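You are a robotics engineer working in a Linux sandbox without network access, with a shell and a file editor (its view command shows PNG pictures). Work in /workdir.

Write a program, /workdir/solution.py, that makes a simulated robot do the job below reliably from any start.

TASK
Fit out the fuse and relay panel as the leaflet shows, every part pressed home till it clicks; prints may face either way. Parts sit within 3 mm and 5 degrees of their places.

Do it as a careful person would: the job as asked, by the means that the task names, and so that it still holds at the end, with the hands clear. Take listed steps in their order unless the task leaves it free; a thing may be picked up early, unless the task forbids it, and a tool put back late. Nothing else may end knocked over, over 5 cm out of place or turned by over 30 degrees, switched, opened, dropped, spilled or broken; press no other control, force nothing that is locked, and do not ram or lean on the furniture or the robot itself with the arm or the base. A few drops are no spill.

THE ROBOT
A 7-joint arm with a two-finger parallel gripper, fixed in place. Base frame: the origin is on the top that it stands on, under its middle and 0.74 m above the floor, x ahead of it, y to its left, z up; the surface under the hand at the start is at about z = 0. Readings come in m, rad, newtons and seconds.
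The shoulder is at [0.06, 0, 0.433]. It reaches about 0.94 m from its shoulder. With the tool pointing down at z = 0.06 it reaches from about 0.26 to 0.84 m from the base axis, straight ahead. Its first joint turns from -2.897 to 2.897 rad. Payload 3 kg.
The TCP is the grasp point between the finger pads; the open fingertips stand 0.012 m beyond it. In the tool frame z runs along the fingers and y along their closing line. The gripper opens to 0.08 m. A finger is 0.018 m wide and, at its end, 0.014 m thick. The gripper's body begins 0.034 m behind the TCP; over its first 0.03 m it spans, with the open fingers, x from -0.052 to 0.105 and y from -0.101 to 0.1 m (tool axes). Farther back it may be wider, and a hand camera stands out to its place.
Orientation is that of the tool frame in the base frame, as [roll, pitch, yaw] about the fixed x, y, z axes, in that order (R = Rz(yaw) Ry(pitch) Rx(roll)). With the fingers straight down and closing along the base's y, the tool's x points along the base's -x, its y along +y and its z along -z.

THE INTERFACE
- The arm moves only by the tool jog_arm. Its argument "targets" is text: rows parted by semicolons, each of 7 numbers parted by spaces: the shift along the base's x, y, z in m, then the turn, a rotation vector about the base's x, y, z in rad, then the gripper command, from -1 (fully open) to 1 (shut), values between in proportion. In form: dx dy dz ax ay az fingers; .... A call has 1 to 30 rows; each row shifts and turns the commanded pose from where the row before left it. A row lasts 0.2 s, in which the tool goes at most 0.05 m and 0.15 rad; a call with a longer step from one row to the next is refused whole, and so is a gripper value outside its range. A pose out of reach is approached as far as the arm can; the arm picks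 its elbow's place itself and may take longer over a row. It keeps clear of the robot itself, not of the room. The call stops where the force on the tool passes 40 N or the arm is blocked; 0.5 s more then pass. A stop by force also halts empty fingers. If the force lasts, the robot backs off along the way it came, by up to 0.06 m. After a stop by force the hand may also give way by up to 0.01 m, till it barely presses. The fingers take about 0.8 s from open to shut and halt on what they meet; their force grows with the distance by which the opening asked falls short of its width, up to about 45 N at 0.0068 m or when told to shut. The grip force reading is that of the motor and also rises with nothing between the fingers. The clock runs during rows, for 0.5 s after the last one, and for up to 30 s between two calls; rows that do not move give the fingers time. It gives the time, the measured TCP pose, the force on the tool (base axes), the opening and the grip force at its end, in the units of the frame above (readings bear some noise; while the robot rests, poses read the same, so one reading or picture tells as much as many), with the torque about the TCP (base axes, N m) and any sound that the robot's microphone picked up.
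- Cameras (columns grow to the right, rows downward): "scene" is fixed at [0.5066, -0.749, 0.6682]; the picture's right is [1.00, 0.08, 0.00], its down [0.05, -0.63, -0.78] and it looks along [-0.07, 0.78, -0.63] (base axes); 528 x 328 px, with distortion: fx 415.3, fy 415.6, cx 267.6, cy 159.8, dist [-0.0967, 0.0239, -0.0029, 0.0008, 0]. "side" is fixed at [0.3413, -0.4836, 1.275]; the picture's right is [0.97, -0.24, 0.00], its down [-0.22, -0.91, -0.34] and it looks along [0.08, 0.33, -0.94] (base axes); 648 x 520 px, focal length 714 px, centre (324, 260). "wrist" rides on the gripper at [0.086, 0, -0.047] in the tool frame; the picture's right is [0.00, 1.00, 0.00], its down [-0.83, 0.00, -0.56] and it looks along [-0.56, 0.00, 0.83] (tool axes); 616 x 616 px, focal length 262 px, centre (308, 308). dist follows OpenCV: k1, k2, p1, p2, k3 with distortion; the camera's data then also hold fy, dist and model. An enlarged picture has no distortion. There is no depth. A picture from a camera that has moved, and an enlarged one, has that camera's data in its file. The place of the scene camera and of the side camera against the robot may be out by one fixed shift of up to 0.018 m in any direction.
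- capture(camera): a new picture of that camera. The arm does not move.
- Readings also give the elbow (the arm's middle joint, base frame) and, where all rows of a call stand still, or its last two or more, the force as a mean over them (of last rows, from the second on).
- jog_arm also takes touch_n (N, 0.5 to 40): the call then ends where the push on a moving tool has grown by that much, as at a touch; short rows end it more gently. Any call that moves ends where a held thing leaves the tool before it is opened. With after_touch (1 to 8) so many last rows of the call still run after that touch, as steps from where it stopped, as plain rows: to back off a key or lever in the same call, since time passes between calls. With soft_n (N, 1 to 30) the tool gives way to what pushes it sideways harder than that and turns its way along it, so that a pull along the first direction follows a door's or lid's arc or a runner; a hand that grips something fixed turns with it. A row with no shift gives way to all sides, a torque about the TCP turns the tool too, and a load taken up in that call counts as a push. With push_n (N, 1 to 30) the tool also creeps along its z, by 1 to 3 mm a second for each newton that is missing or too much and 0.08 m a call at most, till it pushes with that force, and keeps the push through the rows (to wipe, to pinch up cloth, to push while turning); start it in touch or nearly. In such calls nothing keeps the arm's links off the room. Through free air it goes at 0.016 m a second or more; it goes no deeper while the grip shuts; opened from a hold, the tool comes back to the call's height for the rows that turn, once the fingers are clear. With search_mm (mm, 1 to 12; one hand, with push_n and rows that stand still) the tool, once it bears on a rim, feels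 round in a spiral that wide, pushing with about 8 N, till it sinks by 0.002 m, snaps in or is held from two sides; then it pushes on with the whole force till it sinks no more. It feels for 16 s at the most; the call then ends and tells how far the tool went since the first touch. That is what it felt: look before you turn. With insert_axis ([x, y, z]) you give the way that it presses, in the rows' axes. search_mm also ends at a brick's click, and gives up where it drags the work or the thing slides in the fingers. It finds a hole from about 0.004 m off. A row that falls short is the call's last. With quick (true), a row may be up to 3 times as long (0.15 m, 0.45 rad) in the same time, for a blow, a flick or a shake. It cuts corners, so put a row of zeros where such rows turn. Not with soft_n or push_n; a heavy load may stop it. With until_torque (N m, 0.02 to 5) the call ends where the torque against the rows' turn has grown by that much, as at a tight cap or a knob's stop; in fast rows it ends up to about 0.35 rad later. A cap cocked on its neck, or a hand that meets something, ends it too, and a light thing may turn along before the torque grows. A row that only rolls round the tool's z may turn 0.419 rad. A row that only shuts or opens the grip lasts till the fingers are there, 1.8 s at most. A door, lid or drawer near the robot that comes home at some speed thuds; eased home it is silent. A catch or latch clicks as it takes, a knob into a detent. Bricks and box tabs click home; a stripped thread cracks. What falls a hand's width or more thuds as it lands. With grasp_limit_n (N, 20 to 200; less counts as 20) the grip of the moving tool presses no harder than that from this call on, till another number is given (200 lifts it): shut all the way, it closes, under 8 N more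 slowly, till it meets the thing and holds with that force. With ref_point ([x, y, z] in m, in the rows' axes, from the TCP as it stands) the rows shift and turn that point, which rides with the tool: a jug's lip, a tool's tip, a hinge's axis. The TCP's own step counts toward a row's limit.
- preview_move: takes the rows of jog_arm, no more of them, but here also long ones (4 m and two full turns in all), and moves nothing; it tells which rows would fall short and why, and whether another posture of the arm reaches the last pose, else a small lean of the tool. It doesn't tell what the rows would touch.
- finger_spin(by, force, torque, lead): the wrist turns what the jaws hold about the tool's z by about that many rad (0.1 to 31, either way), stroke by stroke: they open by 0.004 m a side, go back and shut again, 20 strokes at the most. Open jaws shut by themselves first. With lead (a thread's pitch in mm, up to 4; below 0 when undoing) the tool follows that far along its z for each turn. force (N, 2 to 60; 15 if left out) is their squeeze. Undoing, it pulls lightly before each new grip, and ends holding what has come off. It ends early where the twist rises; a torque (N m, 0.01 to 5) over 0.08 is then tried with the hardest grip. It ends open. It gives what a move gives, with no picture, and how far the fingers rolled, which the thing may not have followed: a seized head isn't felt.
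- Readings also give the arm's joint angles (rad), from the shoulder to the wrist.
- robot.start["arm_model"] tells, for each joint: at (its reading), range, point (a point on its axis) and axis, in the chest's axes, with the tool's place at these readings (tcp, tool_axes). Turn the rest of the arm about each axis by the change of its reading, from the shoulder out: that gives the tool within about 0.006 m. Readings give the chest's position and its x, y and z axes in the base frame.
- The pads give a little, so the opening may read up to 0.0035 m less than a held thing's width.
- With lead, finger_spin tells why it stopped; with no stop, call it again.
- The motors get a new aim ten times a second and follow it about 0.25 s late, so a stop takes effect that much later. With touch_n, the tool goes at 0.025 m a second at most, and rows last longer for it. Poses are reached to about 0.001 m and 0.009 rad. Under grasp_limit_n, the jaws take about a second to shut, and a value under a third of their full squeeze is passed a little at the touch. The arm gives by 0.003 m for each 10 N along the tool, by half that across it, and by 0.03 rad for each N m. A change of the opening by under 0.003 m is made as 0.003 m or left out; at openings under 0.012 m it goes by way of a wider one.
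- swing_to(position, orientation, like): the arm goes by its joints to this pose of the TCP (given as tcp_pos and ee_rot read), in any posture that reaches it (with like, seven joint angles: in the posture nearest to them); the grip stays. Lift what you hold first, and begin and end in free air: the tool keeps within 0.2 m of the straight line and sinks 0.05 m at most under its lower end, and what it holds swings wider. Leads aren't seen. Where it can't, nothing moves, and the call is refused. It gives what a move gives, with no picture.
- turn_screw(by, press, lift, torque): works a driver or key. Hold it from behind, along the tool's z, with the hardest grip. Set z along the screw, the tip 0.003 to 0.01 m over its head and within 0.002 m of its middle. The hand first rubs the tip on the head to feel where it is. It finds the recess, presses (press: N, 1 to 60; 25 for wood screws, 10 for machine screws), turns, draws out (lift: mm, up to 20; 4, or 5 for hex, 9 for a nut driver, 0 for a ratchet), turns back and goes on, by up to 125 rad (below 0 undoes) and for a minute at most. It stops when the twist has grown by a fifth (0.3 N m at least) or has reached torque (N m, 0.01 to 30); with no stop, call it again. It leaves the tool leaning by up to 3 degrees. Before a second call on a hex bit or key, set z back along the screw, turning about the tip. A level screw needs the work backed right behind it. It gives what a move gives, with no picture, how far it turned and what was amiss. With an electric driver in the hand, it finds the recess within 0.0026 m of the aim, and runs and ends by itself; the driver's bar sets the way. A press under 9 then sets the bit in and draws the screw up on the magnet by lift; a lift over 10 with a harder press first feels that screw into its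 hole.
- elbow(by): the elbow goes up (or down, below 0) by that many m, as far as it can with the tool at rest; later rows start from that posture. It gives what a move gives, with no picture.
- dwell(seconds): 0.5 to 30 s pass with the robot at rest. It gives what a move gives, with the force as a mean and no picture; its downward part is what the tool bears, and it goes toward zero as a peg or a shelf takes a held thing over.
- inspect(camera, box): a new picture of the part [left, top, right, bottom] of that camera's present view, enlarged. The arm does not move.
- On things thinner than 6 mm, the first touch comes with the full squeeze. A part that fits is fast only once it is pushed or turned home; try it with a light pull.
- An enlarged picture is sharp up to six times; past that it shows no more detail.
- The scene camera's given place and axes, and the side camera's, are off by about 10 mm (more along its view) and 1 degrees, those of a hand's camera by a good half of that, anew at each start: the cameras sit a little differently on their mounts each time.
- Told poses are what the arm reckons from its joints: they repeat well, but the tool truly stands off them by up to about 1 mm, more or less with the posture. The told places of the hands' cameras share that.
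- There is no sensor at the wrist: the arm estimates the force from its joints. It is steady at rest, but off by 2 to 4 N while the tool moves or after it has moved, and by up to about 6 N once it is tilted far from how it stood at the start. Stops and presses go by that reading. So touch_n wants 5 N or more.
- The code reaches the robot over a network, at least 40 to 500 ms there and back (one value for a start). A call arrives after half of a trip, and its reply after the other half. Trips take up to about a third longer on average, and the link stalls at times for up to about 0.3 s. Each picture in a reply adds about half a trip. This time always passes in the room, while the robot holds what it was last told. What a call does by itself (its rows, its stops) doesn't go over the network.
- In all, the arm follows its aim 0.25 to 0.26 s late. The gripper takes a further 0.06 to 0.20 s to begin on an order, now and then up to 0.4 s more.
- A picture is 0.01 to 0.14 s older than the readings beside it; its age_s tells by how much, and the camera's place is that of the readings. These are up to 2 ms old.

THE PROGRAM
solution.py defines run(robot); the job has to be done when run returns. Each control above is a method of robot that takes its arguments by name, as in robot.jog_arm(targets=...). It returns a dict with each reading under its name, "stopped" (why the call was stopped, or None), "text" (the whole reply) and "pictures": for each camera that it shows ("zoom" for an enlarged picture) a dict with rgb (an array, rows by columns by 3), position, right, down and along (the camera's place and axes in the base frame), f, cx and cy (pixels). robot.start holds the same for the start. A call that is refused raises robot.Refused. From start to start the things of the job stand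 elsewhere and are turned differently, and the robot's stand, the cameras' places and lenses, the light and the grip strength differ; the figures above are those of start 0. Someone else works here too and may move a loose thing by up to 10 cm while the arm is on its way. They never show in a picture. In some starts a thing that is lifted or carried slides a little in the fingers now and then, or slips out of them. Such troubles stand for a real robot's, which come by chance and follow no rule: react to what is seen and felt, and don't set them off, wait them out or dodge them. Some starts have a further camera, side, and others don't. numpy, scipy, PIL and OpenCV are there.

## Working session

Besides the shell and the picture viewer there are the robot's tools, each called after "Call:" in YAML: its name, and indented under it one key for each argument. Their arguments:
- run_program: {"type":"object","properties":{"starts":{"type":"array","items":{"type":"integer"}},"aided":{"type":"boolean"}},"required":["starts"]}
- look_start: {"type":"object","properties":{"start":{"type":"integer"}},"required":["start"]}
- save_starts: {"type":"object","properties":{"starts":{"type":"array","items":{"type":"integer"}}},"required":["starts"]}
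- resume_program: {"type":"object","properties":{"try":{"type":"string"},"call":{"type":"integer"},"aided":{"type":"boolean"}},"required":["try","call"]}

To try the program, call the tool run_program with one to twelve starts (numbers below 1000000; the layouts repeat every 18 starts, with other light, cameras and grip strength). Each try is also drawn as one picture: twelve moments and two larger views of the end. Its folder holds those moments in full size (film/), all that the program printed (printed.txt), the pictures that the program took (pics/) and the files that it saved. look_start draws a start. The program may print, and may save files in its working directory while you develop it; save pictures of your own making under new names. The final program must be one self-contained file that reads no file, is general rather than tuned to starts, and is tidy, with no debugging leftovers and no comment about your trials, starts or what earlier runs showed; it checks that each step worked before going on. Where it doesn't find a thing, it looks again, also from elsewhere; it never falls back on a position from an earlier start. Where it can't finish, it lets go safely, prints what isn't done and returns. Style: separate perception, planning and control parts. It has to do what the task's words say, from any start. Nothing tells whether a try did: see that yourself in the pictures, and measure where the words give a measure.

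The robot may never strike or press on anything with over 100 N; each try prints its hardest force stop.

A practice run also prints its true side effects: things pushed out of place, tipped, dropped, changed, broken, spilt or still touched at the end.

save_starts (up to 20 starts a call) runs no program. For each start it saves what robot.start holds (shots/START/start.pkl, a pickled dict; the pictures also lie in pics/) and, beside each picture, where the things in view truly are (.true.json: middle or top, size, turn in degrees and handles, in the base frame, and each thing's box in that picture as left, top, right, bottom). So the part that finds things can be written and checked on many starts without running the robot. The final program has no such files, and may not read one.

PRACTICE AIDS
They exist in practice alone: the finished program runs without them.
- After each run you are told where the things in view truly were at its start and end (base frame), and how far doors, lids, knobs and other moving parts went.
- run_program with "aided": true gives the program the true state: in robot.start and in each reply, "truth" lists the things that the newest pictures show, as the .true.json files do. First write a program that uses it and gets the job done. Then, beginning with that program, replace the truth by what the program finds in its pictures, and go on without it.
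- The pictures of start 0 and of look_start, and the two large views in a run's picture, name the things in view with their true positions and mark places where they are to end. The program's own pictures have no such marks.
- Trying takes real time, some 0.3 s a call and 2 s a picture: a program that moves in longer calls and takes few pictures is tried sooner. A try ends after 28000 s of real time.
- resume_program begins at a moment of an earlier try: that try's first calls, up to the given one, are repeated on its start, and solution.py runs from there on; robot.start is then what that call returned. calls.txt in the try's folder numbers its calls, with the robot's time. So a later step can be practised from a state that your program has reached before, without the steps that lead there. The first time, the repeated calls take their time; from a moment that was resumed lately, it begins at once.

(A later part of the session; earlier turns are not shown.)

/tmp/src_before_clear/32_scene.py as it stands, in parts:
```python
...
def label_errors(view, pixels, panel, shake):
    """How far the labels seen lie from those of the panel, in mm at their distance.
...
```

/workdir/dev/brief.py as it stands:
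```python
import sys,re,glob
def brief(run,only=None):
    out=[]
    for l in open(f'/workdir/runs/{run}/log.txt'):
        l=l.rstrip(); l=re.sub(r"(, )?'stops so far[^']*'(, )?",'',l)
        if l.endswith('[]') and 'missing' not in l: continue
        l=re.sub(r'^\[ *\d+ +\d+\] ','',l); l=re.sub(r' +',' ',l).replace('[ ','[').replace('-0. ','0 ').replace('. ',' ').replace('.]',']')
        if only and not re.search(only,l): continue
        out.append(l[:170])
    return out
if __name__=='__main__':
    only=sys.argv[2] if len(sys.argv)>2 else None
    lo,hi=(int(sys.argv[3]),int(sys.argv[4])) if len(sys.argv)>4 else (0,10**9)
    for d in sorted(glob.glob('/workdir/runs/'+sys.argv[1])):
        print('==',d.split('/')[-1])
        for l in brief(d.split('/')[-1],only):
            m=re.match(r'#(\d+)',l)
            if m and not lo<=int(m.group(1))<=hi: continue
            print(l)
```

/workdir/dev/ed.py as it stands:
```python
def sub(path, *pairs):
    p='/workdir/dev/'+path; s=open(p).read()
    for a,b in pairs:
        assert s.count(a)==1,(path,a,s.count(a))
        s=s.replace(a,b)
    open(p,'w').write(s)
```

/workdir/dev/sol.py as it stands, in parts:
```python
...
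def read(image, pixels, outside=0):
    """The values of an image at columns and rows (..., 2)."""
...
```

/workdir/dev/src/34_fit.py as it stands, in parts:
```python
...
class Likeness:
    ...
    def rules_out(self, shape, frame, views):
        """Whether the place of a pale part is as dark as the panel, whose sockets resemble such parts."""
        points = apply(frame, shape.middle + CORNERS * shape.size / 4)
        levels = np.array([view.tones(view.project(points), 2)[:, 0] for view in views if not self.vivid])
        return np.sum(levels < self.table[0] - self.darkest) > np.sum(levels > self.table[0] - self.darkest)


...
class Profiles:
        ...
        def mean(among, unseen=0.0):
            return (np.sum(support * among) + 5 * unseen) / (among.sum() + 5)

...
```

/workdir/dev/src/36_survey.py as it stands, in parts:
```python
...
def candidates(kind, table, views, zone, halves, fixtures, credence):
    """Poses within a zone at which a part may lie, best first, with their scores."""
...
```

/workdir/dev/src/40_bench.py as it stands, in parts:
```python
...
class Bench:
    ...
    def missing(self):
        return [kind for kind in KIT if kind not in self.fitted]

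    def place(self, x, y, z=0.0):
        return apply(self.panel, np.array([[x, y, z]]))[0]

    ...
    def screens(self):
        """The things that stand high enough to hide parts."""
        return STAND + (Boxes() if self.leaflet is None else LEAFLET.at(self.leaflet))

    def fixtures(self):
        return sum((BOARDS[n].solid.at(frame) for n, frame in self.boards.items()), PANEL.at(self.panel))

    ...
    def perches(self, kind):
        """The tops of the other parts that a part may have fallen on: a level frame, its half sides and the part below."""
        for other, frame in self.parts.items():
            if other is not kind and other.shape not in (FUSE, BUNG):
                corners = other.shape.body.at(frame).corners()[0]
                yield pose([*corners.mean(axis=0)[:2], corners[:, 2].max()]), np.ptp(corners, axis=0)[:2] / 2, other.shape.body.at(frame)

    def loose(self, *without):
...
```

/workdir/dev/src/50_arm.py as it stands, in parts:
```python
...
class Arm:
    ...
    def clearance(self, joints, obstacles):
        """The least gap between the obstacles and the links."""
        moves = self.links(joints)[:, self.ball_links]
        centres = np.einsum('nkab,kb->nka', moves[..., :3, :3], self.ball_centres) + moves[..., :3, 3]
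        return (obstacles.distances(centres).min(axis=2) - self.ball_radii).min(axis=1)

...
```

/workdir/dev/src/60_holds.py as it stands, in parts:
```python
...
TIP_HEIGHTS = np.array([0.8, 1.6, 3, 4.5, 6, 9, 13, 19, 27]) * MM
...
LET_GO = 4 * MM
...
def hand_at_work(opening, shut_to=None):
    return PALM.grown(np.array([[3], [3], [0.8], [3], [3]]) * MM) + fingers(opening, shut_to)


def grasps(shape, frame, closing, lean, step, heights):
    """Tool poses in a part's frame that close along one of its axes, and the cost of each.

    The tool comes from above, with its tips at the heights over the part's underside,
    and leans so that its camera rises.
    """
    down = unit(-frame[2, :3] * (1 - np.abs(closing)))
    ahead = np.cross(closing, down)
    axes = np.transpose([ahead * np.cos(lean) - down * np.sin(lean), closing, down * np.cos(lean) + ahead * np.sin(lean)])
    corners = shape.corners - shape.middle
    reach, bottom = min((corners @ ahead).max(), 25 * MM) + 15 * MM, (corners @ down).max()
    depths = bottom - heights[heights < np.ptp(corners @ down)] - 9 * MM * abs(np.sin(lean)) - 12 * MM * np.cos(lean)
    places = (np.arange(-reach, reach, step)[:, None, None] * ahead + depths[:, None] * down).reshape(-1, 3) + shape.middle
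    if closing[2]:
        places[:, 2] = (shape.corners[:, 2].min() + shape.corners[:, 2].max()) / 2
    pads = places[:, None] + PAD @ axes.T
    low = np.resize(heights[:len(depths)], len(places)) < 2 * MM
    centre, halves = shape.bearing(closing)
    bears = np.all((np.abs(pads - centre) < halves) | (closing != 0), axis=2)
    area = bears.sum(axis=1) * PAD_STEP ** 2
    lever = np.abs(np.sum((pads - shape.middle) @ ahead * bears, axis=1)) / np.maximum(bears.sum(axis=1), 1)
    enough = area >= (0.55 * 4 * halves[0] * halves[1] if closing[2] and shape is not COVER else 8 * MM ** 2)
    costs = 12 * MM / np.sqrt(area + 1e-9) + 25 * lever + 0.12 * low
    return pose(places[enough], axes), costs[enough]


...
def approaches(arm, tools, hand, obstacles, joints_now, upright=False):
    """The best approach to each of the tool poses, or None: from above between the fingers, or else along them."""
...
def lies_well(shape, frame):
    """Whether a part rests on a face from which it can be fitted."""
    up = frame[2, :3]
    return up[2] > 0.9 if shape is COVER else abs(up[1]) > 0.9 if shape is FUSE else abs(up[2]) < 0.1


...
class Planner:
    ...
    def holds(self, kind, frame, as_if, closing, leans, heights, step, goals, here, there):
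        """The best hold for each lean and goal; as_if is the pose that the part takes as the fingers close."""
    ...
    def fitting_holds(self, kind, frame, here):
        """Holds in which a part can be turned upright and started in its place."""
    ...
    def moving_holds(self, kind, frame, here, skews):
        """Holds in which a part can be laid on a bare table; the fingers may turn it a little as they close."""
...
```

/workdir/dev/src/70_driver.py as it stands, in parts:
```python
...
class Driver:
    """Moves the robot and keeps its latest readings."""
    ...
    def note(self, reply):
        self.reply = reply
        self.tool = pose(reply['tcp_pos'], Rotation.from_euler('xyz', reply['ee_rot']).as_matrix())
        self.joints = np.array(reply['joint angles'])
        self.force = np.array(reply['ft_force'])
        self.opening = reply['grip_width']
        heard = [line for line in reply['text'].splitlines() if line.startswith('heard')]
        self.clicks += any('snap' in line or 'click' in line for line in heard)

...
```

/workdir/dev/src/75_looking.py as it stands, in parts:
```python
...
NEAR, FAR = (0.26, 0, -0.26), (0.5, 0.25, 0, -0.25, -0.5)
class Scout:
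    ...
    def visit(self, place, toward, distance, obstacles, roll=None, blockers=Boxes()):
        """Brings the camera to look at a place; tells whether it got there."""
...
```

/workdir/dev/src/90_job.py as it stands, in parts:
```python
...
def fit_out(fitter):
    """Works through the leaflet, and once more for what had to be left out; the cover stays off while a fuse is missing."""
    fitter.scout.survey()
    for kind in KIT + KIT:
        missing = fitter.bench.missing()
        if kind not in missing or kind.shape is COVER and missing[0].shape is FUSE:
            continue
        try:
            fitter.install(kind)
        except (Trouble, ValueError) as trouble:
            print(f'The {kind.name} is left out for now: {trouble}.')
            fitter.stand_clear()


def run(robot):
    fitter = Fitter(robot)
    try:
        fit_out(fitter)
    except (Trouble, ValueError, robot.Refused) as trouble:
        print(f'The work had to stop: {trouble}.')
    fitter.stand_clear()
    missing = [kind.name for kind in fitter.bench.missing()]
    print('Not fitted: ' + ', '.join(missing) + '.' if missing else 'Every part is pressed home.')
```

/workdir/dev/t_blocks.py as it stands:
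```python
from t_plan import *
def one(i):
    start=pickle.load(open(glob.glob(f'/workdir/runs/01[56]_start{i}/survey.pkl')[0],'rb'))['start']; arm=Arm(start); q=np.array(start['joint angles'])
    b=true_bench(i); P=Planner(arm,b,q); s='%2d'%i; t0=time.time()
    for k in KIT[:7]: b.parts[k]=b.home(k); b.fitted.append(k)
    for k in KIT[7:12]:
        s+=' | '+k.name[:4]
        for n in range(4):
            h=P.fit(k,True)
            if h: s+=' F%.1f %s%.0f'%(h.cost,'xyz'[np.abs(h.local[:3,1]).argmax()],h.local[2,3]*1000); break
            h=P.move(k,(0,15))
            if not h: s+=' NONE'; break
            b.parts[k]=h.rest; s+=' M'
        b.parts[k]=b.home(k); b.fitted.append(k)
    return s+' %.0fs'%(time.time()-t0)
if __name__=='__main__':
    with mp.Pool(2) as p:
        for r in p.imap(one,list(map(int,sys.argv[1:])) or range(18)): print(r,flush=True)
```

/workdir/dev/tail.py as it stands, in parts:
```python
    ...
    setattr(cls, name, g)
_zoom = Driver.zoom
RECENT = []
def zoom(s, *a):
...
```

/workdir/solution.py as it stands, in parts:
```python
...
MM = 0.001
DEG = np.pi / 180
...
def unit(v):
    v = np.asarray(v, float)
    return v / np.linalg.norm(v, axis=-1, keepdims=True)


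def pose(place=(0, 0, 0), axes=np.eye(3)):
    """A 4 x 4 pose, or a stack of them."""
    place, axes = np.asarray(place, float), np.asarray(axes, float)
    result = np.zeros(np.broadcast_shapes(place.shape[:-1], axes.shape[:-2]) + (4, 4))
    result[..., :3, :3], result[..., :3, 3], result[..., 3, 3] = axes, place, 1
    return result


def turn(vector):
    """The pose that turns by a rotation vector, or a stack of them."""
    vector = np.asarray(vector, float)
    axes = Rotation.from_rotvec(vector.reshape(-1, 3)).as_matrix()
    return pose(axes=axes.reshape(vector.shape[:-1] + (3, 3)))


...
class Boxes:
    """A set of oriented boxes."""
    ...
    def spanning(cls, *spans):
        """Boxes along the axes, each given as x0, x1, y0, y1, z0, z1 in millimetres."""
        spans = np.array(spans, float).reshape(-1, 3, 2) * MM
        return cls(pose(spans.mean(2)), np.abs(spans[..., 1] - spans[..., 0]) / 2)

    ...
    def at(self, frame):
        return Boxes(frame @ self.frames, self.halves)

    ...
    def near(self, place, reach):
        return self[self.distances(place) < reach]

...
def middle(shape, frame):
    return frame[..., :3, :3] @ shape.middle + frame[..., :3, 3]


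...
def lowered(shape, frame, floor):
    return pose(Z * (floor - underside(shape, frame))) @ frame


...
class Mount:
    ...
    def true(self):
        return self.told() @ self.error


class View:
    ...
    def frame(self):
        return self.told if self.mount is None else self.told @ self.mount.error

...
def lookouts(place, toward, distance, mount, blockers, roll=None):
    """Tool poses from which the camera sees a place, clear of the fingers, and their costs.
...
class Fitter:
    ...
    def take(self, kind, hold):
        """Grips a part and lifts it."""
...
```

```bash
cd /workdir/dev; awk 'length>120 {print FILENAME":"FNR": "length": "$0}' src/*.py; python3 -m pyflakes sol.py 2>&1 | head; python3 - <<'E'
import ast,re
s=open('/workdir/dev/sol.py').read(); t=ast.parse(s)
names=[n.name for n in ast.walk(t) if isinstance(n,(ast.FunctionDef,ast.ClassDef))]+[x.id for n in t.body if isinstance(n,ast.Assign) for y in n.targets for x in ast.walk(y) if isinstance(x,ast.Name)]
print([n for n in names if len(re.findall(r'\b'+n+r'\b',s))<2])
attrs=set(re.findall(r'self\.(\w+)',s)); print([a for a in attrs if len(re.findall(r'\.'+a+r'\b',s))<2 and 'def '+a not in s])
E
```

```text
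src/32_scene.py:96: 126:     shake = least_squares(lambda values: label_errors(view, pixels, panel, values), np.zeros(6), loss='cauchy', f_scale=0.3).x
src/34_fit.py:187: 121:             scores = self.strengths.ravel()[cells + starts].mean(axis=1) - 0.001 * np.sum((moves / spreads) ** 2, axis=1)
src/36_survey.py:81: 121:              if fixtures.clearance(shape.body, frame[None])[0] > -0.0085 and not likeness.rules_out(shape, frame, views)]
src/40_bench.py:44: 121:         """How far a part's pose can be believed: it does not sink into the top, a board, the housing or fitted parts."""
src/40_bench.py:57: 123:         """The tops of the other parts that a part may have fallen on: a level frame, its half sides and the part below."""
src/40_bench.py:61: 137:                 yield pose([*corners.mean(axis=0)[:2], corners[:, 2].max()]), np.ptp(corners, axis=0)[:2] / 2, other.shape.body.at(frame)
src/50_arm.py:10: 122:                        (-100, 105, -100, 100, 100, 240), (-20, 137, -75, 75, 100, 400), (-190, -130, 140, 200, 100, 1100))
src/50_arm.py:69: 124:         balls = [(2, self.shoulder + upper * 0.23, 0.065), (2, elbow - bend * 0.05, 0.066), (3, elbow + bend * 0.05, 0.066),
src/50_arm.py:165: 123:         lures = start + chance.uniform(0, 1, spreads.shape) * (goal - start) + chance.normal(0, spreads, (len(spreads), 7))
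src/60_holds.py:29: 122:     axes = np.transpose([ahead * np.cos(lean) - down * np.sin(lean), closing, down * np.cos(lean) + ahead * np.sin(lean)])
src/60_holds.py:33: 123:     places = (np.arange(-reach, reach, step)[:, None, None] * ahead + depths[:, None] * down).reshape(-1, 3) + shape.middle
src/60_holds.py:139: 125:             found += [(lowered(shape, upright @ turn(axis * (tipping + margin * DEG)), floor), fallen) for margin in margins]
src/60_holds.py:163: 123:                     room = there.near(goal[:3, 3], 0.2).clearance(hand_at_work(width + LET_GO, width), goal @ local, 0.005)
src/60_holds.py:235: 125:                 for hold in self.holds(kind, frame, as_if, side * axis, (-30, -15, 0, 15, 30, 42, 52), TIP_HEIGHTS, 2.5 * MM,
src/60_holds.py:309: 127:         again = bare.fitting_holds(kind, rest, table) if lies_well(shape, rest) else bare.moving_holds(kind, rest, table, (0,))
src/60_holds.py:313: 133:         places = np.array([bench.place(x, y) * [1, 1, 0] for x in np.arange(-0.3, 0.31, 0.05) for y in np.arange(-0.28, -0.1, 0.04)])
src/60_holds.py:316: 124:         hands = [(hand_at_work(hold.opening), spots @ goal @ hold.local), (hand_at_work(again.opening), spots @ again.tool)]
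src/60_holds.py:317: 130:         room = np.min([things.clearance(shape.solid, spots @ rest) - 0.015] + [things.clearance(*hand) for hand in hands], axis=0)
src/60_holds.py:327: 126:         downs, ups = (approaches(self.arm, tools[order], hand, here, hold.take.joints, upright=True) for hand, tools in hands)
src/75_looking.py:5: 121: UNEXPLORED = Boxes.spanning((200, 1300, -1300, 1300, 0, 285), (0, 200, 280, 1300, 0, 285), (0, 200, -1300, -220, 0, 285))
src/75_looking.py:44: 127:         goals, costs = lookouts(place, unit(toward), distance, self.driver.mount.true(), self.bench.screens() + blockers, roll)
src/75_looking.py:113: 123:                 if self.visit(middle_of_deck, bench.panel[:3, :3] @ [x, y, 1], distance, obstacles, inward + roll + twist):
src/75_looking.py:132: 126:             self.options[kind] += candidates(kind, bench.table, tiles, zone, halves, bench.fixtures() + under, bench.credence)
src/75_looking.py:163: 130:         for columns, toward, care in ((NEAR, Z, 1.3), (NEAR, front, 1.15), (FAR, Z, 1.15), (NEAR, outward, 1), (FAR, front, 0.8)):
src/75_looking.py:207: 121:             if score < 0.6 * kind.faintest or score > 1.4 * kind.faintest and norm(middle(shape, frame) - place) < 0.025:
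src/90_job.py:6: 124:     """Works through the leaflet, and once more for what had to be left out; the cover stays off while a fuse is missing."""
python3.13: No module named pyflakes
['run', '__add__', '__getitem__', '__len__']
['force']
```

```bash
cd /workdir/dev; python3 - <<'E'
from ed import sub
sub('src/32_scene.py',
("""    shake = least_squares(lambda values: label_errors(view, pixels, panel, values), np.zeros(6), loss='cauchy', f_scale=0.3).x
""","""    shake = least_squares(lambda values: label_errors(view, pixels, panel, values), np.zeros(6),
                          loss='cauchy', f_scale=0.3).x
"""))
sub('src/34_fit.py',
("""            scores = self.strengths.ravel()[cells + starts].mean(axis=1) - 0.001 * np.sum((moves / spreads) ** 2, axis=1)
""","""            scores = self.strengths.ravel()[cells + starts].mean(axis=1)
            scores = scores - 0.001 * np.sum((moves / spreads) ** 2, axis=1)
"""))
sub('src/36_survey.py',
("""             if fixtures.clearance(shape.body, frame[None])[0] > -0.0085 and not likeness.rules_out(shape, frame, views)]
""","""             if fixtures.clearance(shape.body, frame[None])[0] > -0.0085
             and not likeness.rules_out(shape, frame, views)]
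"""))
sub('src/40_bench.py',
("""How far a part's pose can be believed: it does not sink into the top, a board, the housing or fitted parts.""",
 """How far a part's pose can be believed: it does not sink into the top, a board or the panel."""),
("""The tops of the other parts that a part may have fallen on: a level frame, its half sides and the part below.""",
 """The tops of other parts that a part may have fallen on: a level frame, its half sides, the part below."""),
("""                corners = other.shape.body.at(frame).corners()[0]
                yield pose([*corners.mean(axis=0)[:2], corners[:, 2].max()]), np.ptp(corners, axis=0)[:2] / 2, other.shape.body.at(frame)
""","""                below = other.shape.body.at(frame)
                corners = below.corners()[0]
                yield pose([*corners.mean(axis=0)[:2], corners[:, 2].max()]), np.ptp(corners, axis=0)[:2] / 2, below
"""))
sub('src/50_arm.py',
("""                       (-100, 105, -100, 100, 100, 240), (-20, 137, -75, 75, 100, 400), (-190, -130, 140, 200, 100, 1100))
""","""                       (-100, 105, -100, 100, 100, 240), (-20, 137, -75, 75, 100, 400),
                       (-190, -130, 140, 200, 100, 1100))
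"""),
("""        balls = [(2, self.shoulder + upper * 0.23, 0.065), (2, elbow - bend * 0.05, 0.066), (3, elbow + bend * 0.05, 0.066),
""","""        balls = [(2, self.shoulder + upper * 0.23, 0.065),
                 (2, elbow - bend * 0.05, 0.066), (3, elbow + bend * 0.05, 0.066),
"""),
("""        lures = start + chance.uniform(0, 1, spreads.shape) * (goal - start) + chance.normal(0, spreads, (len(spreads), 7))
        lures = np.clip(lures, self.low + 0.1, self.high - 0.1)
""","""        lures = start + chance.uniform(0, 1, spreads.shape) * (goal - start)
        lures = np.clip(lures + chance.normal(0, spreads, lures.shape), self.low + 0.1, self.high - 0.1)
"""))
sub('src/60_holds.py',
("""    axes = np.transpose([ahead * np.cos(lean) - down * np.sin(lean), closing, down * np.cos(lean) + ahead * np.sin(lean)])
""","""    cos, sin = np.cos(lean), np.sin(lean)
    axes = np.transpose([ahead * cos - down * sin, closing, down * cos + ahead * sin])
"""),
("""- 9 * MM * abs(np.sin(lean)) - 12 * MM * np.cos(lean)
    places = (np.arange(-reach, reach, step)[:, None, None] * ahead + depths[:, None] * down).reshape(-1, 3) + shape.middle
""","""- 9 * MM * abs(sin) - 12 * MM * cos
    places = np.arange(-reach, reach, step)[:, None, None] * ahead + depths[:, None] * down
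    places = places.reshape(-1, 3) + shape.middle
"""),
("""            found += [(lowered(shape, upright @ turn(axis * (tipping + margin * DEG)), floor), fallen) for margin in margins]
""","""            found += [(lowered(shape, upright @ turn(axis * (tipping + margin * DEG)), floor), fallen)
                      for margin in margins]
"""),
("""                    room = there.near(goal[:3, 3], 0.2).clearance(hand_at_work(width + LET_GO, width), goal @ local, 0.005)
""","""                    around = there.near(goal[:3, 3], 0.2)
                    room = around.clearance(hand_at_work(width + LET_GO, width), goal @ local, 0.005)
"""),
("""                for hold in self.holds(kind, frame, as_if, side * axis, (-30, -15, 0, 15, 30, 42, 52), TIP_HEIGHTS, 2.5 * MM,
                                       [goal for goal, _ in pairs], here, table):
""","""                for hold in self.holds(kind, frame, as_if, side * axis, (-30, -15, 0, 15, 30, 42, 52), TIP_HEIGHTS,
                                       2.5 * MM, [goal for goal, _ in pairs], here, table):
"""),
("""        again = bare.fitting_holds(kind, rest, table) if lies_well(shape, rest) else bare.moving_holds(kind, rest, table, (0,))
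""","""        again = (bare.fitting_holds(kind, rest, table) if lies_well(shape, rest)
                 else bare.moving_holds(kind, rest, table, (0,)))
"""),
("""        places = np.array([bench.place(x, y) * [1, 1, 0] for x in np.arange(-0.3, 0.31, 0.05) for y in np.arange(-0.28, -0.1, 0.04)])
""","""        places = np.array([bench.place(x, y) * [1, 1, 0]
                           for x in np.arange(-0.3, 0.31, 0.05) for y in np.arange(-0.28, -0.1, 0.04)])
"""),
("""        hands = [(hand_at_work(hold.opening), spots @ goal @ hold.local), (hand_at_work(again.opening), spots @ again.tool)]
        room = np.min([things.clearance(shape.solid, spots @ rest) - 0.015] + [things.clearance(*hand) for hand in hands], axis=0)
""","""        hands = [(hand_at_work(hold.opening), spots @ goal @ hold.local),
                 (hand_at_work(again.opening), spots @ again.tool)]
        room = np.min([things.clearance(shape.solid, spots @ rest) - 0.015]
                      + [things.clearance(*hand) for hand in hands], axis=0)
"""),
("""        downs, ups = (approaches(self.arm, tools[order], hand, here, hold.take.joints, upright=True) for hand, tools in hands)
""","""        downs, ups = (approaches(self.arm, tools[order], hand, here, hold.take.joints, upright=True)
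                      for hand, tools in hands)
"""))
sub('src/70_driver.py',("""        self.force = np.array(reply['ft_force'])
""",""))
sub('src/75_looking.py',
("""UNEXPLORED = Boxes.spanning((200, 1300, -1300, 1300, 0, 285), (0, 200, 280, 1300, 0, 285), (0, 200, -1300, -220, 0, 285))
""","""UNEXPLORED = Boxes.spanning((200, 1300, -1300, 1300, 0, 285), (0, 200, 280, 1300, 0, 285),
                            (0, 200, -1300, -220, 0, 285))
"""),
("""        goals, costs = lookouts(place, unit(toward), distance, self.driver.mount.true(), self.bench.screens() + blockers, roll)
""","""        blockers = self.bench.screens() + blockers
        goals, costs = lookouts(place, unit(toward), distance, self.driver.mount.true(), blockers, roll)
"""),
("""                if self.visit(middle_of_deck, bench.panel[:3, :3] @ [x, y, 1], distance, obstacles, inward + roll + twist):
""","""                toward = bench.panel[:3, :3] @ [x, y, 1]
                if self.visit(middle_of_deck, toward, distance, obstacles, inward + roll + twist):
"""),
("""            self.options[kind] += candidates(kind, bench.table, tiles, zone, halves, bench.fixtures() + under, bench.credence)
""","""            solid = bench.fixtures() + under
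            self.options[kind] += candidates(kind, bench.table, tiles, zone, halves, solid, bench.credence)
"""),
("""        for columns, toward, care in ((NEAR, Z, 1.3), (NEAR, front, 1.15), (FAR, Z, 1.15), (NEAR, outward, 1), (FAR, front, 0.8)):
""","""        for columns, toward, care in ((NEAR, Z, 1.3), (NEAR, front, 1.15), (FAR, Z, 1.15),
                                      (NEAR, outward, 1), (FAR, front, 0.8)):
"""),
("""            if score < 0.6 * kind.faintest or score > 1.4 * kind.faintest and norm(middle(shape, frame) - place) < 0.025:
""","""            sure = score > 1.4 * kind.faintest and norm(middle(shape, frame) - place) < 0.025
            if sure or score < 0.6 * kind.faintest:
"""))
sub('src/90_job.py',
('''    """Works through the leaflet, and once more for what had to be left out; the cover stays off while a fuse is missing."""
''','''    """Works through the leaflet, and once more for what was left out; the cover stays off while a fuse is missing."""
'''),
("except (Trouble, ValueError) as trouble","except (Trouble, ValueError, LookupError) as trouble"),
("except (Trouble, ValueError, robot.Refused) as trouble","except (Trouble, ValueError, LookupError, robot.Refused) as trouble"))
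s=open('tail.py').read()
s=s.replace("_zoom = Driver.zoom\n","Driver.force = property(lambda s: np.array(s.reply['ft_force']))\n_zoom = Driver.zoom\n",1)
open('tail.py','w').write(s)
E
python3 build.py tail.py; awk 'length>120 {print FILENAME":"FNR}' src/*.py; OMP_NUM_THREADS=1 python3 t_blocks.py 0 7; python3 -c "import ast;ast.parse(open('../solution.py').read())"
```

```text
 0 | star M F1.1 x24 | lamp M M F1.0 y24 | flas M F0.9 y24 | igni M F1.0 x29 | diod F2.5 x30 5s
 7 | star M F1.1 x24 | lamp M M F1.0 y24 | flas M F0.9 y24 | igni M F0.9 y27 | diod M F2.5 x30 6s
```

Call:
run_program:
  starts: [90,91,92,93,94,95,101,102,103,104,106,107]
  aided: true

```text
start 90: the simulator could not run this start; take another

start 91: the program ran to its end; ended at 1587 s after 825 calls; force stops 2, the hardest at 40 N; side effects: none; picture: runs/037_start91/film.png
truly, at the start (base frame, m): five amp fuse middle [0.084, 0.333, 0.01], turned 122.0 degrees; ten amp fuse middle [0.174, 0.435, 0.002], turned 30.0 degrees; twenty amp fuse middle [0.129, 0.295, 0.01], turned -25.0 degrees; fifteen amp fuse middle [0.091, 0.453, 0.002], turned 32.0 degrees; seven and a half amp fuse middle [0.242, 0.116, 0.002], turned -99.0 degrees; thirty amp fuse middle [0.407, 0.179, 0.002], turned 153.0 degrees; starter relay middle [0.59, 0.304, 0.012], turned 34.0 degrees; lamp relay middle [0.278, 0.399, 0.01], turned 128.0 degrees; flasher unit middle [0.606, 0.405, 0.013], turned 173.0 degrees; ignition unit middle [0.526, 0.416, 0.011], turned 162.0 degrees; diode block middle [0.53, 0.344, 0.007], turned -17.0 degrees; test port bung middle [0.657, 0.328, 0.009], turned 48.0 degrees; fuse cover middle [0.391, 0.448, 0.01], turned -133.0 degrees; relay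 parts board middle [0.602, 0.21, 0.01], turned 22.0 degrees
truly, at the end (base frame, m): five amp fuse middle [0.327, 0.307, 0.04], turned 180.0 degrees; ten amp fuse middle [0.346, 0.307, 0.04], turned 180.0 degrees; twenty amp fuse middle [0.365, 0.308, 0.039], turned 0.0 degrees; fifteen amp fuse middle [0.384, 0.307, 0.04], turned 0.0 degrees; seven and a half amp fuse middle [0.403, 0.307, 0.04], turned 0.0 degrees; thirty amp fuse middle [0.422, 0.307, 0.04], turned 0.0 degrees; starter relay middle [0.328, 0.358, 0.044], turned 0.0 degrees; lamp relay middle [0.366, 0.358, 0.044], turned -180.0 degrees; flasher unit middle [0.406, 0.358, 0.047], turned 0.0 degrees; ignition unit middle [0.459, 0.358, 0.051], turned -180.0 degrees; diode block middle [0.452, 0.31, 0.043], turned 180.0 degrees; test port bung middle [0.479, 0.31, 0.036], turned -154.0 degrees; fuse cover middle [0.375, 0.307, 0.044], turned 180.0 degrees; relay parts board middle [0.602, 0.21, 0.01], turned 22.0 degrees; leaflet middle [0.403, 0.617, 0.133], turned 0.0 degrees; fuse parts board middle [0.159, 0.302, 0.009], turned 0.0 degrees
Every part is pressed home.

start 92: the program ran to its end; ended at 1633 s after 830 calls; force stops 0; side effects: none; picture: runs/037_start92/film.png
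truly, at the start (base frame, m): five amp fuse middle [0.499, 0.366, 0.002], turned 66.0 degrees; ten amp fuse middle [0.67, 0.092, 0.002], turned 100.0 degrees; twenty amp fuse middle [0.532, 0.237, 0.002], turned -135.0 degrees; fifteen amp fuse middle [0.756, 0.279, 0.01], turned 37.0 degrees; seven and a half amp fuse middle [0.525, 0.333, 0.002], turned -152.0 degrees; thirty amp fuse middle [0.388, 0.184, 0.002], turned -8.0 degrees; starter relay middle [0.405, -0.11, 0.01], turned -146.0 degrees; lamp relay middle [0.342, 0.146, 0.01], turned 58.0 degrees; flasher unit middle [0.36, 0.048, 0.021], turned -36.0 degrees; ignition unit middle [0.55, 0.273, 0.016], turned 172.0 degrees; diode block middle [0.633, 0.023, 0.007], turned 175.0 degrees; test port bung middle [0.277, -0.091, 0.009], turned 41.0 degrees; fuse cover middle [0.463, 0.185, 0.015], turned 35.0 degrees; relay parts board middle [0.36, 0.007, 0.01], turned -134.0 degrees; fuse parts board middle [0.741, 0.327, 0.009], turned -148.0 degrees; leaflet middle [0.707, -0.098, 0.133], turned -135.0 degrees
truly, at the end (base frame, m): five amp fuse middle [0.587, 0.223, 0.04], turned 45.0 degrees; ten amp fuse middle [0.574, 0.21, 0.04], turned 45.0 degrees; twenty amp fuse middle [0.561, 0.196, 0.039], turned 45.0 degrees; fifteen amp fuse middle [0.546, 0.184, 0.04], turned -135.0 degrees; seven and a half amp fuse middle [0.533, 0.17, 0.04], turned -135.0 degrees; thirty amp fuse middle [0.519, 0.157, 0.04], turned -135.0 degrees; starter relay middle [0.622, 0.187, 0.044], turned -135.0 degrees; lamp relay middle [0.596, 0.16, 0.044], turned 45.0 degrees; flasher unit middle [0.567, 0.132, 0.047], turned 45.0 degrees; ignition unit middle [0.53, 0.094, 0.051], turned -135.0 degrees; diode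 block middle [0.501, 0.133, 0.043], turned -137.0 degrees; test port bung middle [0.482, 0.114, 0.036], turned -146.0 degrees; fuse cover middle [0.553, 0.19, 0.044], turned 45.0 degrees; relay parts board middle [0.36, 0.007, 0.01], turned -134.0 degrees; leaflet middle [0.707, -0.098, 0.133], turned -135.0 degrees; fuse parts board middle [0.741, 0.326, 0.009], turned -148.0 degrees
Every part is pressed home.

start 93: the program ran to its end; ended at 1436 s after 794 calls; force stops 5, the hardest at 40 N; side effects: none; picture: runs/037_start93/film.png
truly, at the start (base frame, m): five amp fuse middle [0.253, 0.255, 0.01], turned 36.0 degrees; ten amp fuse middle [0.341, 0.238, 0.01], turned 48.0 degrees; twenty amp fuse middle [0.563, 0.156, 0.002], turned -30.0 degrees; fifteen amp fuse middle [0.319, 0.392, 0.002], turned -138.0 degrees; seven and a half amp fuse middle [0.435, 0.41, 0.002], turned -129.0 degrees; thirty amp fuse middle [0.413, 0.13, 0.002], turned -28.0 degrees; starter relay middle [0.653, 0.35, 0.01], turned -48.0 degrees; lamp relay middle [0.323, 0.192, 0.01], turned -76.0 degrees; flasher unit middle [0.824, 0.225, 0.013], turned -121.0 degrees; ignition unit middle [0.837, 0.167, 0.011], turned -48.0 degrees; diode block middle [0.443, 0.08, 0.007], turned 164.0 degrees; test port bung middle [0.463, 0.372, 0.009], turned -85.0 degrees; fuse cover middle [0.142, 0.453, 0.01], turned -13.0 degrees; leaflet middle [0.451, 0.555, 0.133], turned -3.0 degrees; fuse parts board middle [0.196, 0.209, 0.009], turned -4.0 degrees
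truly, at the end (base frame, m): five amp fuse middle [0.377, 0.257, 0.04], turned 180.0 degrees; ten amp fuse middle [0.396, 0.257, 0.04], turned 180.0 degrees; twenty amp fuse middle [0.415, 0.256, 0.04], turned 180.0 degrees; fifteen amp fuse middle [0.434, 0.257, 0.04], turned 0.0 degrees; seven and a half amp fuse middle [0.453, 0.257, 0.04], turned 0.0 degrees; thirty amp fuse middle [0.472, 0.257, 0.04], turned 0.0 degrees; starter relay middle [0.379, 0.308, 0.044], turned 180.0 degrees; lamp relay middle [0.417, 0.308, 0.044], turned -180.0 degrees; flasher unit middle [0.456, 0.308, 0.047], turned 0.0 degrees; ignition unit middle [0.509, 0.308, 0.051], turned -180.0 degrees; diode block middle [0.502, 0.26, 0.043], turned -179.0 degrees; test port bung middle [0.529, 0.26, 0.037], turned 162.0 degrees; fuse cover middle [0.425, 0.257, 0.044], turned 0.0 degrees; relay parts board middle [0.69, 0.25, 0.01], turned 0.0 degrees; leaflet middle [0.451, 0.555, 0.133], turned -3.0 degrees; fuse parts board middle [0.196, 0.209, 0.009], turned -5.0 degrees
Every part is pressed home.

start 94: the simulator could not run this start; take another

start 95: the program ran to its end; ended at 4706 s after 2524 calls; force stops 3, the hardest at 40 N; side effects: fp fuse1 on the floor; picture: runs/037_start95/film.png
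truly, at the start (base frame, m): five amp fuse middle [0.417, 0.107, 0.002], turned -93.0 degrees; ten amp fuse middle [0.353, 0.153, 0.002], turned 63.0 degrees; twenty amp fuse middle [0.286, 0.344, 0.002], turned -125.0 degrees; fifteen amp fuse middle [0.211, 0.356, 0.002], turned -163.0 degrees; seven and a half amp fuse middle [0.341, 0.207, 0.01], turned -125.0 degrees; thirty amp fuse middle [0.152, 0.121, 0.002], turned 180.0 degrees; starter relay middle [0.586, 0.24, 0.012], turned 63.0 degrees; lamp relay middle [0.552, 0.365, 0.01], turned -145.0 degrees; flasher unit middle [0.604, 0.133, 0.013], turned 2.0 degrees; ignition unit middle [0.439, 0.149, 0.011], turned -172.0 degrees; diode block middle [0.776, 0.423, 0.007], turned 153.0 degrees; test port bung middle [0.672, 0.356, 0.009], turned -112.0 degrees; fuse cover middle [0.351, 0.022, 0.01], turned 23.0 degrees; fuse parts board middle [0.21, 0.25, 0.009], turned 0.0 degrees; leaflet middle [0.323, 0.516, 0.133], turned -5.0 degrees
truly, at the end (base frame, m): five amp fuse middle [0.377, 0.257, 0.04], turned 180.0 degrees; ten amp fuse middle [0.824, -0.368, -0.73], turned -78.0 degrees; twenty amp fuse middle [0.415, 0.257, 0.04], turned 180.0 degrees; fifteen amp fuse middle [0.434, 0.257, 0.04], turned 180.0 degrees; seven and a half amp fuse middle [0.453, 0.257, 0.04], turned 0.0 degrees; thirty amp fuse middle [0.472, 0.257, 0.04], turned 0.0 degrees; starter relay middle [0.379, 0.308, 0.044], turned 0.0 degrees; lamp relay middle [0.417, 0.308, 0.044], turned 180.0 degrees; flasher unit middle [0.456, 0.308, 0.047], turned 0.0 degrees; ignition unit middle [0.509, 0.308, 0.051], turned -180.0 degrees; diode block middle [0.502, 0.26, 0.043], turned 179.0 degrees; test port bung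 middle [0.529, 0.26, 0.036], turned 12.0 degrees; fuse cover middle [0.351, 0.022, 0.01], turned 23.0 degrees; terminal wax tin middle [0.97, 0.6, 0.04], turned -14.0 degrees; relay parts board middle [0.69, 0.25, 0.01], turned 0.0 degrees
The 10 A fuse is left out for now: there is no room to take the 10 A fuse.
The 10 A fuse is left out for now: there is no room to take the 10 A fuse.
Not fitted: 10 A fuse, fuse cover.

start 101: the program ran to its end; ended at 1594 s after 697 calls; force stops 0; side effects: none; picture: runs/037_start101/film.png
truly, at the start (base frame, m): five amp fuse middle [0.593, 0.395, 0.002], turned -62.0 degrees; ten amp fuse middle [0.286, 0.174, 0.002], turned -103.0 degrees; twenty amp fuse middle [0.408, 0.386, 0.002], turned -16.0 degrees; fifteen amp fuse middle [0.158, 0.323, 0.01], turned -63.0 degrees; seven and a half amp fuse middle [0.583, 0.13, 0.002], turned 127.0 degrees; thirty amp fuse middle [0.547, 0.4, 0.002], turned -88.0 degrees; starter relay middle [0.607, 0.361, 0.012], turned 28.0 degrees; lamp relay middle [0.522, 0.136, 0.01], turned -37.0 degrees; flasher unit middle [0.818, 0.274, 0.013], turned 119.0 degrees; ignition unit middle [0.666, 0.119, 0.011], turned -124.0 degrees; diode block middle [0.668, 0.005, 0.007], turned -29.0 degrees; test port bung middle [0.683, 0.348, 0.009], turned 14.0 degrees; fuse cover middle [0.224, 0.403, 0.015], turned 153.0 degrees; leaflet middle [0.527, 0.552, 0.133], turned 5.0 degrees; relay parts board middle [0.712, 0.238, 0.01], turned 0.0 degrees; fuse parts board middle [0.232, 0.309, 0.009], turned -8.0 degrees
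truly, at the end (base frame, m): five amp fuse middle [0.427, 0.257, 0.04], turned 180.0 degrees; ten amp fuse middle [0.446, 0.257, 0.04], turned 180.0 degrees; twenty amp fuse middle [0.465, 0.257, 0.04], turned 180.0 degrees; fifteen amp fuse middle [0.484, 0.257, 0.04], turned 0.0 degrees; seven and a half amp fuse middle [0.503, 0.257, 0.04], turned 0.0 degrees; thirty amp fuse middle [0.522, 0.257, 0.04], turned 0.0 degrees; starter relay middle [0.428, 0.308, 0.044], turned 180.0 degrees; lamp relay middle [0.467, 0.308, 0.044], turned -180.0 degrees; flasher unit middle [0.506, 0.308, 0.047], turned 0.0 degrees; ignition unit middle [0.559, 0.308, 0.051], turned -180.0 degrees; diode block middle [0.552, 0.26, 0.043], turned -179.0 degrees; test port bung middle [0.579, 0.26, 0.037], turned 4.0 degrees; fuse cover middle [0.475, 0.257, 0.044], turned -180.0 degrees; relay parts board middle [0.712, 0.238, 0.01], turned 0.0 degrees; leaflet middle [0.527, 0.552, 0.133], turned 5.0 degrees; fuse parts board middle [0.232, 0.309, 0.009], turned -8.0 degrees
Every part is pressed home.

start 102: the program ran to its end; ended at 1398 s after 746 calls; force stops 0; side effects: none; picture: runs/037_start102/film.png
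truly, at the start (base frame, m): five amp fuse middle [0.198, -0.29, 0.002], turned 30.0 degrees; ten amp fuse middle [0.47, -0.134, 0.002], turned 54.0 degrees; twenty amp fuse middle [0.416, -0.357, 0.002], turned 177.0 degrees; fifteen amp fuse middle [0.2, -0.202, 0.002], turned -78.0 degrees; seven and a half amp fuse middle [0.41, -0.097, 0.002], turned -78.0 degrees; thirty amp fuse middle [0.439, -0.268, 0.002], turned -117.0 degrees; starter relay middle [0.363, -0.685, 0.018], turned 81.0 degrees; lamp relay middle [0.27, -0.541, 0.01], turned 66.0 degrees; flasher unit middle [0.17, -0.386, 0.013], turned -59.0 degrees; ignition unit middle [0.225, -0.417, 0.011], turned 77.0 degrees; diode block middle [0.44, -0.654, 0.007], turned 27.0 degrees; test port bung middle [0.165, -0.706, 0.009], turned 41.0 degrees; fuse cover middle [0.31, -0.04, 0.015], turned -134.0 degrees; relay parts board middle [0.309, -0.657, 0.01], turned -105.0 degrees; fuse parts board middle [0.3, -0.16, 0.009], turned -90.0 degrees
truly, at the end (base frame, m): five amp fuse middle [0.307, -0.327, 0.04], turned 90.0 degrees; ten amp fuse middle [0.307, -0.346, 0.04], turned 90.0 degrees; twenty amp fuse middle [0.307, -0.365, 0.04], turned -90.0 degrees; fifteen amp fuse middle [0.308, -0.384, 0.039], turned -90.0 degrees; seven and a half amp fuse middle [0.307, -0.403, 0.04], turned -90.0 degrees; thirty amp fuse middle [0.307, -0.422, 0.04], turned -90.0 degrees; starter relay middle [0.358, -0.328, 0.044], turned -90.0 degrees; lamp relay middle [0.358, -0.366, 0.044], turned -90.0 degrees; flasher unit middle [0.358, -0.406, 0.047], turned -90.0 degrees; ignition unit middle [0.358, -0.459, 0.051], turned 90.0 degrees; diode block middle [0.31, -0.452, 0.043], turned 92.0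 degrees; test port bung middle [0.31, -0.479, 0.036], turned -131.0 degrees; fuse cover middle [0.307, -0.374, 0.044], turned 90.0 degrees; relay parts board middle [0.309, -0.657, 0.01], turned -105.0 degrees; leaflet middle [0.601, -0.412, 0.133], turned -95.0 degrees; fuse parts board middle [0.3, -0.16, 0.009], turned -90.0 degrees
Every part is pressed home.

start 103: the program ran to its end; ended at 1894 s after 1070 calls; force stops 1, the hardest at 40 N; side effects: none; picture: runs/037_start103/film.png
truly, at the start (base frame, m): five amp fuse middle [0.279, 0.217, 0.002], turned 81.0 degrees; ten amp fuse middle [0.313, 0.164, 0.002], turned -161.0 degrees; twenty amp fuse middle [0.393, 0.149, 0.002], turned -112.0 degrees; fifteen amp fuse middle [0.334, 0.215, 0.002], turned -32.0 degrees; seven and a half amp fuse middle [0.112, 0.523, 0.002], turned 96.0 degrees; thirty amp fuse middle [0.425, 0.225, 0.002], turned -40.0 degrees; starter relay middle [0.758, 0.376, 0.014], turned -159.0 degrees; lamp relay middle [0.731, 0.181, 0.01], turned -139.0 degrees; flasher unit middle [0.639, 0.159, 0.013], turned 14.0 degrees; ignition unit middle [0.576, 0.445, 0.015], turned 51.0 degrees; diode block middle [0.527, 0.323, 0.007], turned 42.0 degrees; test port bung middle [0.456, 0.156, 0.009], turned 9.0 degrees; fuse cover middle [0.341, 0.456, 0.01], turned 29.0 degrees; fuse parts board middle [0.16, 0.3, 0.009], turned 0.0 degrees; freeze spray can middle [-0.1, 0.66, 0.103], turned 8.0 degrees; leaflet middle [0.399, 0.614, 0.133], turned 1.0 degrees
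truly, at the end (base frame, m): five amp fuse middle [0.327, 0.308, 0.04], turned 180.0 degrees; ten amp fuse middle [0.346, 0.308, 0.04], turned 180.0 degrees; twenty amp fuse middle [0.365, 0.307, 0.04], turned 180.0 degrees; fifteen amp fuse middle [0.384, 0.307, 0.04], turned 0.0 degrees; seven and a half amp fuse middle [0.403, 0.307, 0.04], turned 0.0 degrees; thirty amp fuse middle [0.422, 0.307, 0.04], turned 180.0 degrees; starter relay middle [0.329, 0.358, 0.044], turned -180.0 degrees; lamp relay middle [0.366, 0.358, 0.044], turned 180.0 degrees; flasher unit middle [0.406, 0.358, 0.047], turned 0.0 degrees; ignition unit middle [0.459, 0.358, 0.051], turned -180.0 degrees; diode block middle [0.452, 0.31, 0.043], turned -180.0 degrees; test port bung middle [0.479, 0.31, 0.037], turned 125.0 degrees; fuse cover middle [0.375, 0.307, 0.044], turned -180.0 degrees; relay parts board middle [0.661, 0.364, 0.01], turned 12.0 degrees; leaflet middle [0.399, 0.614, 0.133], turned 1.0 degrees; fuse parts board middle [0.16, 0.3, 0.009], turned 0.0 degrees
Every part is pressed home.

start 104: the program ran to its end; ended at 1416 s after 736 calls; force stops 0; side effects: none; picture: runs/037_start104/film.png
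truly, at the start (base frame, m): five amp fuse middle [0.285, -0.185, 0.01], turned 16.0 degrees; ten amp fuse middle [0.22, -0.072, 0.01], turned -123.0 degrees; twenty amp fuse middle [0.397, -0.53, 0.002], turned 13.0 degrees; fifteen amp fuse middle [0.189, -0.398, 0.002], turned -89.0 degrees; seven and a half amp fuse middle [0.163, -0.432, 0.002], turned -176.0 degrees; thirty amp fuse middle [0.256, -0.263, 0.002], turned -83.0 degrees; starter relay middle [0.309, -0.632, 0.018], turned 167.0 degrees; lamp relay middle [0.327, -0.275, 0.014], turned -53.0 degrees; flasher unit middle [0.388, -0.591, 0.013], turned 149.0 degrees; ignition unit middle [0.131, -0.707, 0.011], turned -150.0 degrees; diode block middle [0.442, -0.645, 0.007], turned 112.0 degrees; test port bung middle [0.241, -0.699, 0.017], turned 4.0 degrees; fuse cover middle [0.13, -0.311, 0.01], turned 169.0 degrees
truly, at the end (base frame, m): five amp fuse middle [0.257, -0.327, 0.04], turned 90.0 degrees; ten amp fuse middle [0.258, -0.346, 0.039], turned 90.0 degrees; twenty amp fuse middle [0.257, -0.365, 0.04], turned 90.0 degrees; fifteen amp fuse middle [0.258, -0.384, 0.039], turned -90.0 degrees; seven and a half amp fuse middle [0.258, -0.403, 0.04], turned -90.0 degrees; thirty amp fuse middle [0.258, -0.422, 0.039], turned -90.0 degrees; starter relay middle [0.308, -0.328, 0.044], turned 90.0 degrees; lamp relay middle [0.308, -0.367, 0.044], turned -90.0 degrees; flasher unit middle [0.308, -0.406, 0.047], turned -90.0 degrees; ignition unit middle [0.308, -0.459, 0.051], turned 90.0 degrees; diode block middle [0.26, -0.452, 0.043], turned 89.0 degrees; test port bung middle [0.26, -0.479, 0.037], turned -131.0 degrees; fuse cover middle [0.257, -0.374, 0.044], turned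 90.0 degrees; relay parts board middle [0.25, -0.64, 0.01], turned -90.0 degrees; leaflet middle [0.553, -0.375, 0.133], turned -86.0 degrees; fuse parts board middle [0.214, -0.138, 0.009], turned -66.0 degrees
Every part is pressed home.

start 106: the program ran to its end; ended at 1635 s after 812 calls; force stops 1, the hardest at 40 N; side effects: none; picture: runs/037_start106/film.png
truly, at the start (base frame, m): five amp fuse middle [0.437, 0.051, 0.002], turned -26.0 degrees; ten amp fuse middle [0.309, 0.111, 0.002], turned -158.0 degrees; twenty amp fuse middle [0.574, 0.033, 0.002], turned -20.0 degrees; fifteen amp fuse middle [0.286, 0.21, 0.01], turned -2.0 degrees; seven and a half amp fuse middle [0.203, 0.155, 0.002], turned 110.0 degrees; thirty amp fuse middle [0.264, 0.295, 0.01], turned -132.0 degrees; starter relay middle [0.781, 0.273, 0.01], turned -107.0 degrees; lamp relay middle [0.872, 0.199, 0.01], turned 87.0 degrees; flasher unit middle [0.864, 0.247, 0.013], turned 6.0 degrees; ignition unit middle [0.647, 0.278, 0.011], turned 139.0 degrees; diode block middle [0.645, -0.007, 0.007], turned -86.0 degrees; test port bung middle [0.493, 0.019, 0.009], turned 14.0 degrees; fuse cover middle [0.218, 0.391, 0.015], turned 69.0 degrees; freeze spray can middle [0.0, 0.51, 0.103], turned 8.0 degrees; fuse parts board middle [0.252, 0.266, 0.009], turned -6.0 degrees
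truly, at the end (base frame, m): five amp fuse middle [0.427, 0.157, 0.04], turned 180.0 degrees; ten amp fuse middle [0.446, 0.156, 0.039], turned 180.0 degrees; twenty amp fuse middle [0.465, 0.157, 0.04], turned 180.0 degrees; fifteen amp fuse middle [0.484, 0.158, 0.039], turned 180.0 degrees; seven and a half amp fuse middle [0.503, 0.157, 0.04], turned 0.0 degrees; thirty amp fuse middle [0.522, 0.158, 0.039], turned 0.0 degrees; starter relay middle [0.429, 0.208, 0.044], turned -180.0 degrees; lamp relay middle [0.466, 0.208, 0.044], turned 180.0 degrees; flasher unit middle [0.506, 0.208, 0.047], turned 0.0 degrees; ignition unit middle [0.559, 0.208, 0.051], turned -180.0 degrees; diode block middle [0.552, 0.16, 0.043], turned 179.0 degrees; test port bung middle [0.579, 0.16, 0.036], turned -40.0 degrees; fuse cover middle [0.475, 0.157, 0.044], turned 180.0 degrees; relay parts board middle [0.74, 0.15, 0.01], turned 0.0 degrees; leaflet middle [0.634, 0.445, 0.133], turned 0.0 degrees; fuse parts board middle [0.252, 0.266, 0.009], turned -6.0 degrees
Every part is pressed home.

start 107: the simulator could not run this start; take another
```

```bash
cd /workdir; python3 dev/brief.py '037_start95' '.' 60 260 | cut -c1-170 | head -70
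```

```text
== 037_start95
#65 examine 20 A fuse True 0.67 [-162.6 66.8 2.3] [0 1 0.04] err [-0.2 -0.2 -0.3] tilt 88/87
#65 take 20 A fuse move cost 2.7 lean 15->15 closing [1 0 0] [0 12.4 7 ]
#71 sight 0.70 [0.1 0.3 0 ] -0.1
#72 down 1.0 [1.1 -0.4 0.7 -0.1 0.2 0 ]
#74 took 18.0 of 19.1
#83 set down [150 -200 2.3]
#91 examine 20 A fuse True 0.70 [149.7 -200.6 2.3] [0 1 0.04] err [0.7 -0.5 -0.3] tilt 88/87
#91 take 20 A fuse FIT cost 3.1 lean 50->38 closing [1 0 0] [0 12.8 13 ]
#97 sight 0.86 [0 0.3 0 ] 0.1
#98 down 1.1 [-1.2 0.4 0.3 -0.2 -0.1 0.1]
#100 took 18.0 of 19.1
#105 panel [0.3 0.2 0.2 0.1 0 0 ]
#107 held False [-0.1 -0.6 -0.5] [-0.2 0.2 0 ] err [-0.2 -0.5 0 ] tilt 0/2
#108 enter [-0.4 -0.4 0.5] F12
#117 DONE 20 A fuse
#117 press 1.3 F15c
#125 examine 10 A fuse True 0.72 [-98.5 -129.6 2.3] [0 1 0.04] err [0.1 -0.1 -0.3] tilt 88/87
#125 take 10 A fuse move cost 1.9 lean 0->0 closing [-1 0 -0] [0 10.5 5.4]
#130 sight 0.75 [-0.1 0.3 0 ] 0.0
#131 down 1.1 [0.5 -1.1 0.8 -0.2 0 -0.1]
#133 took 18.0 of 19.1
#139 set down [100 -200 2.3]
#147 examine 10 A fuse True 0.73 [100.3 -200 2.3] [0 1 0.04] err [-0.1 -0.6 -0.3] tilt 88/87
#147 take 10 A fuse FIT cost 3.1 lean 52->36 closing [1 0 -0] [0 12.7 13 ]
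#152 sight 0.80 [0.2 0.1 0 ] 0.3
#153 down 1.1 [-1.2 -0.1 0.3 -0.2 -0.3 0.1]
#155 took 18.0 of 19.1
#156 swing_to ['heard: thud', 'stopped: the held thing left the tool; the commanded pose is now the measured one']
#156 travel TROUBLE a swing was stopped
#157 jog_arm ['heard: thud']
#166 examine 10 A fuse False 0.03 [100.5 -199.9 2.3] [0 1 0.04] err [-271.9 450.5 731.7] tilt 88/180
#204 stock 2 missing [] off ['10 A fuse']
#223 examine 10 A fuse False 0.17 [313.3 143 40.6] [0.04 -0.09 -1 ] err [-60.3 790.2 773.3] tilt 174/180
#231 examine 10 A fuse False 0.15 [12.1 -114.7 27.1] [-0.03 0.19 -0.98] err [-362.4 532.9 759.8] tilt 169/180
#241 examine 10 A fuse False 0.09 [329.9 153.1 41.8] [0.01 0.42 -0.91] err [-44.4 799.3 774.3] tilt 155/180
end 2524 634276
```

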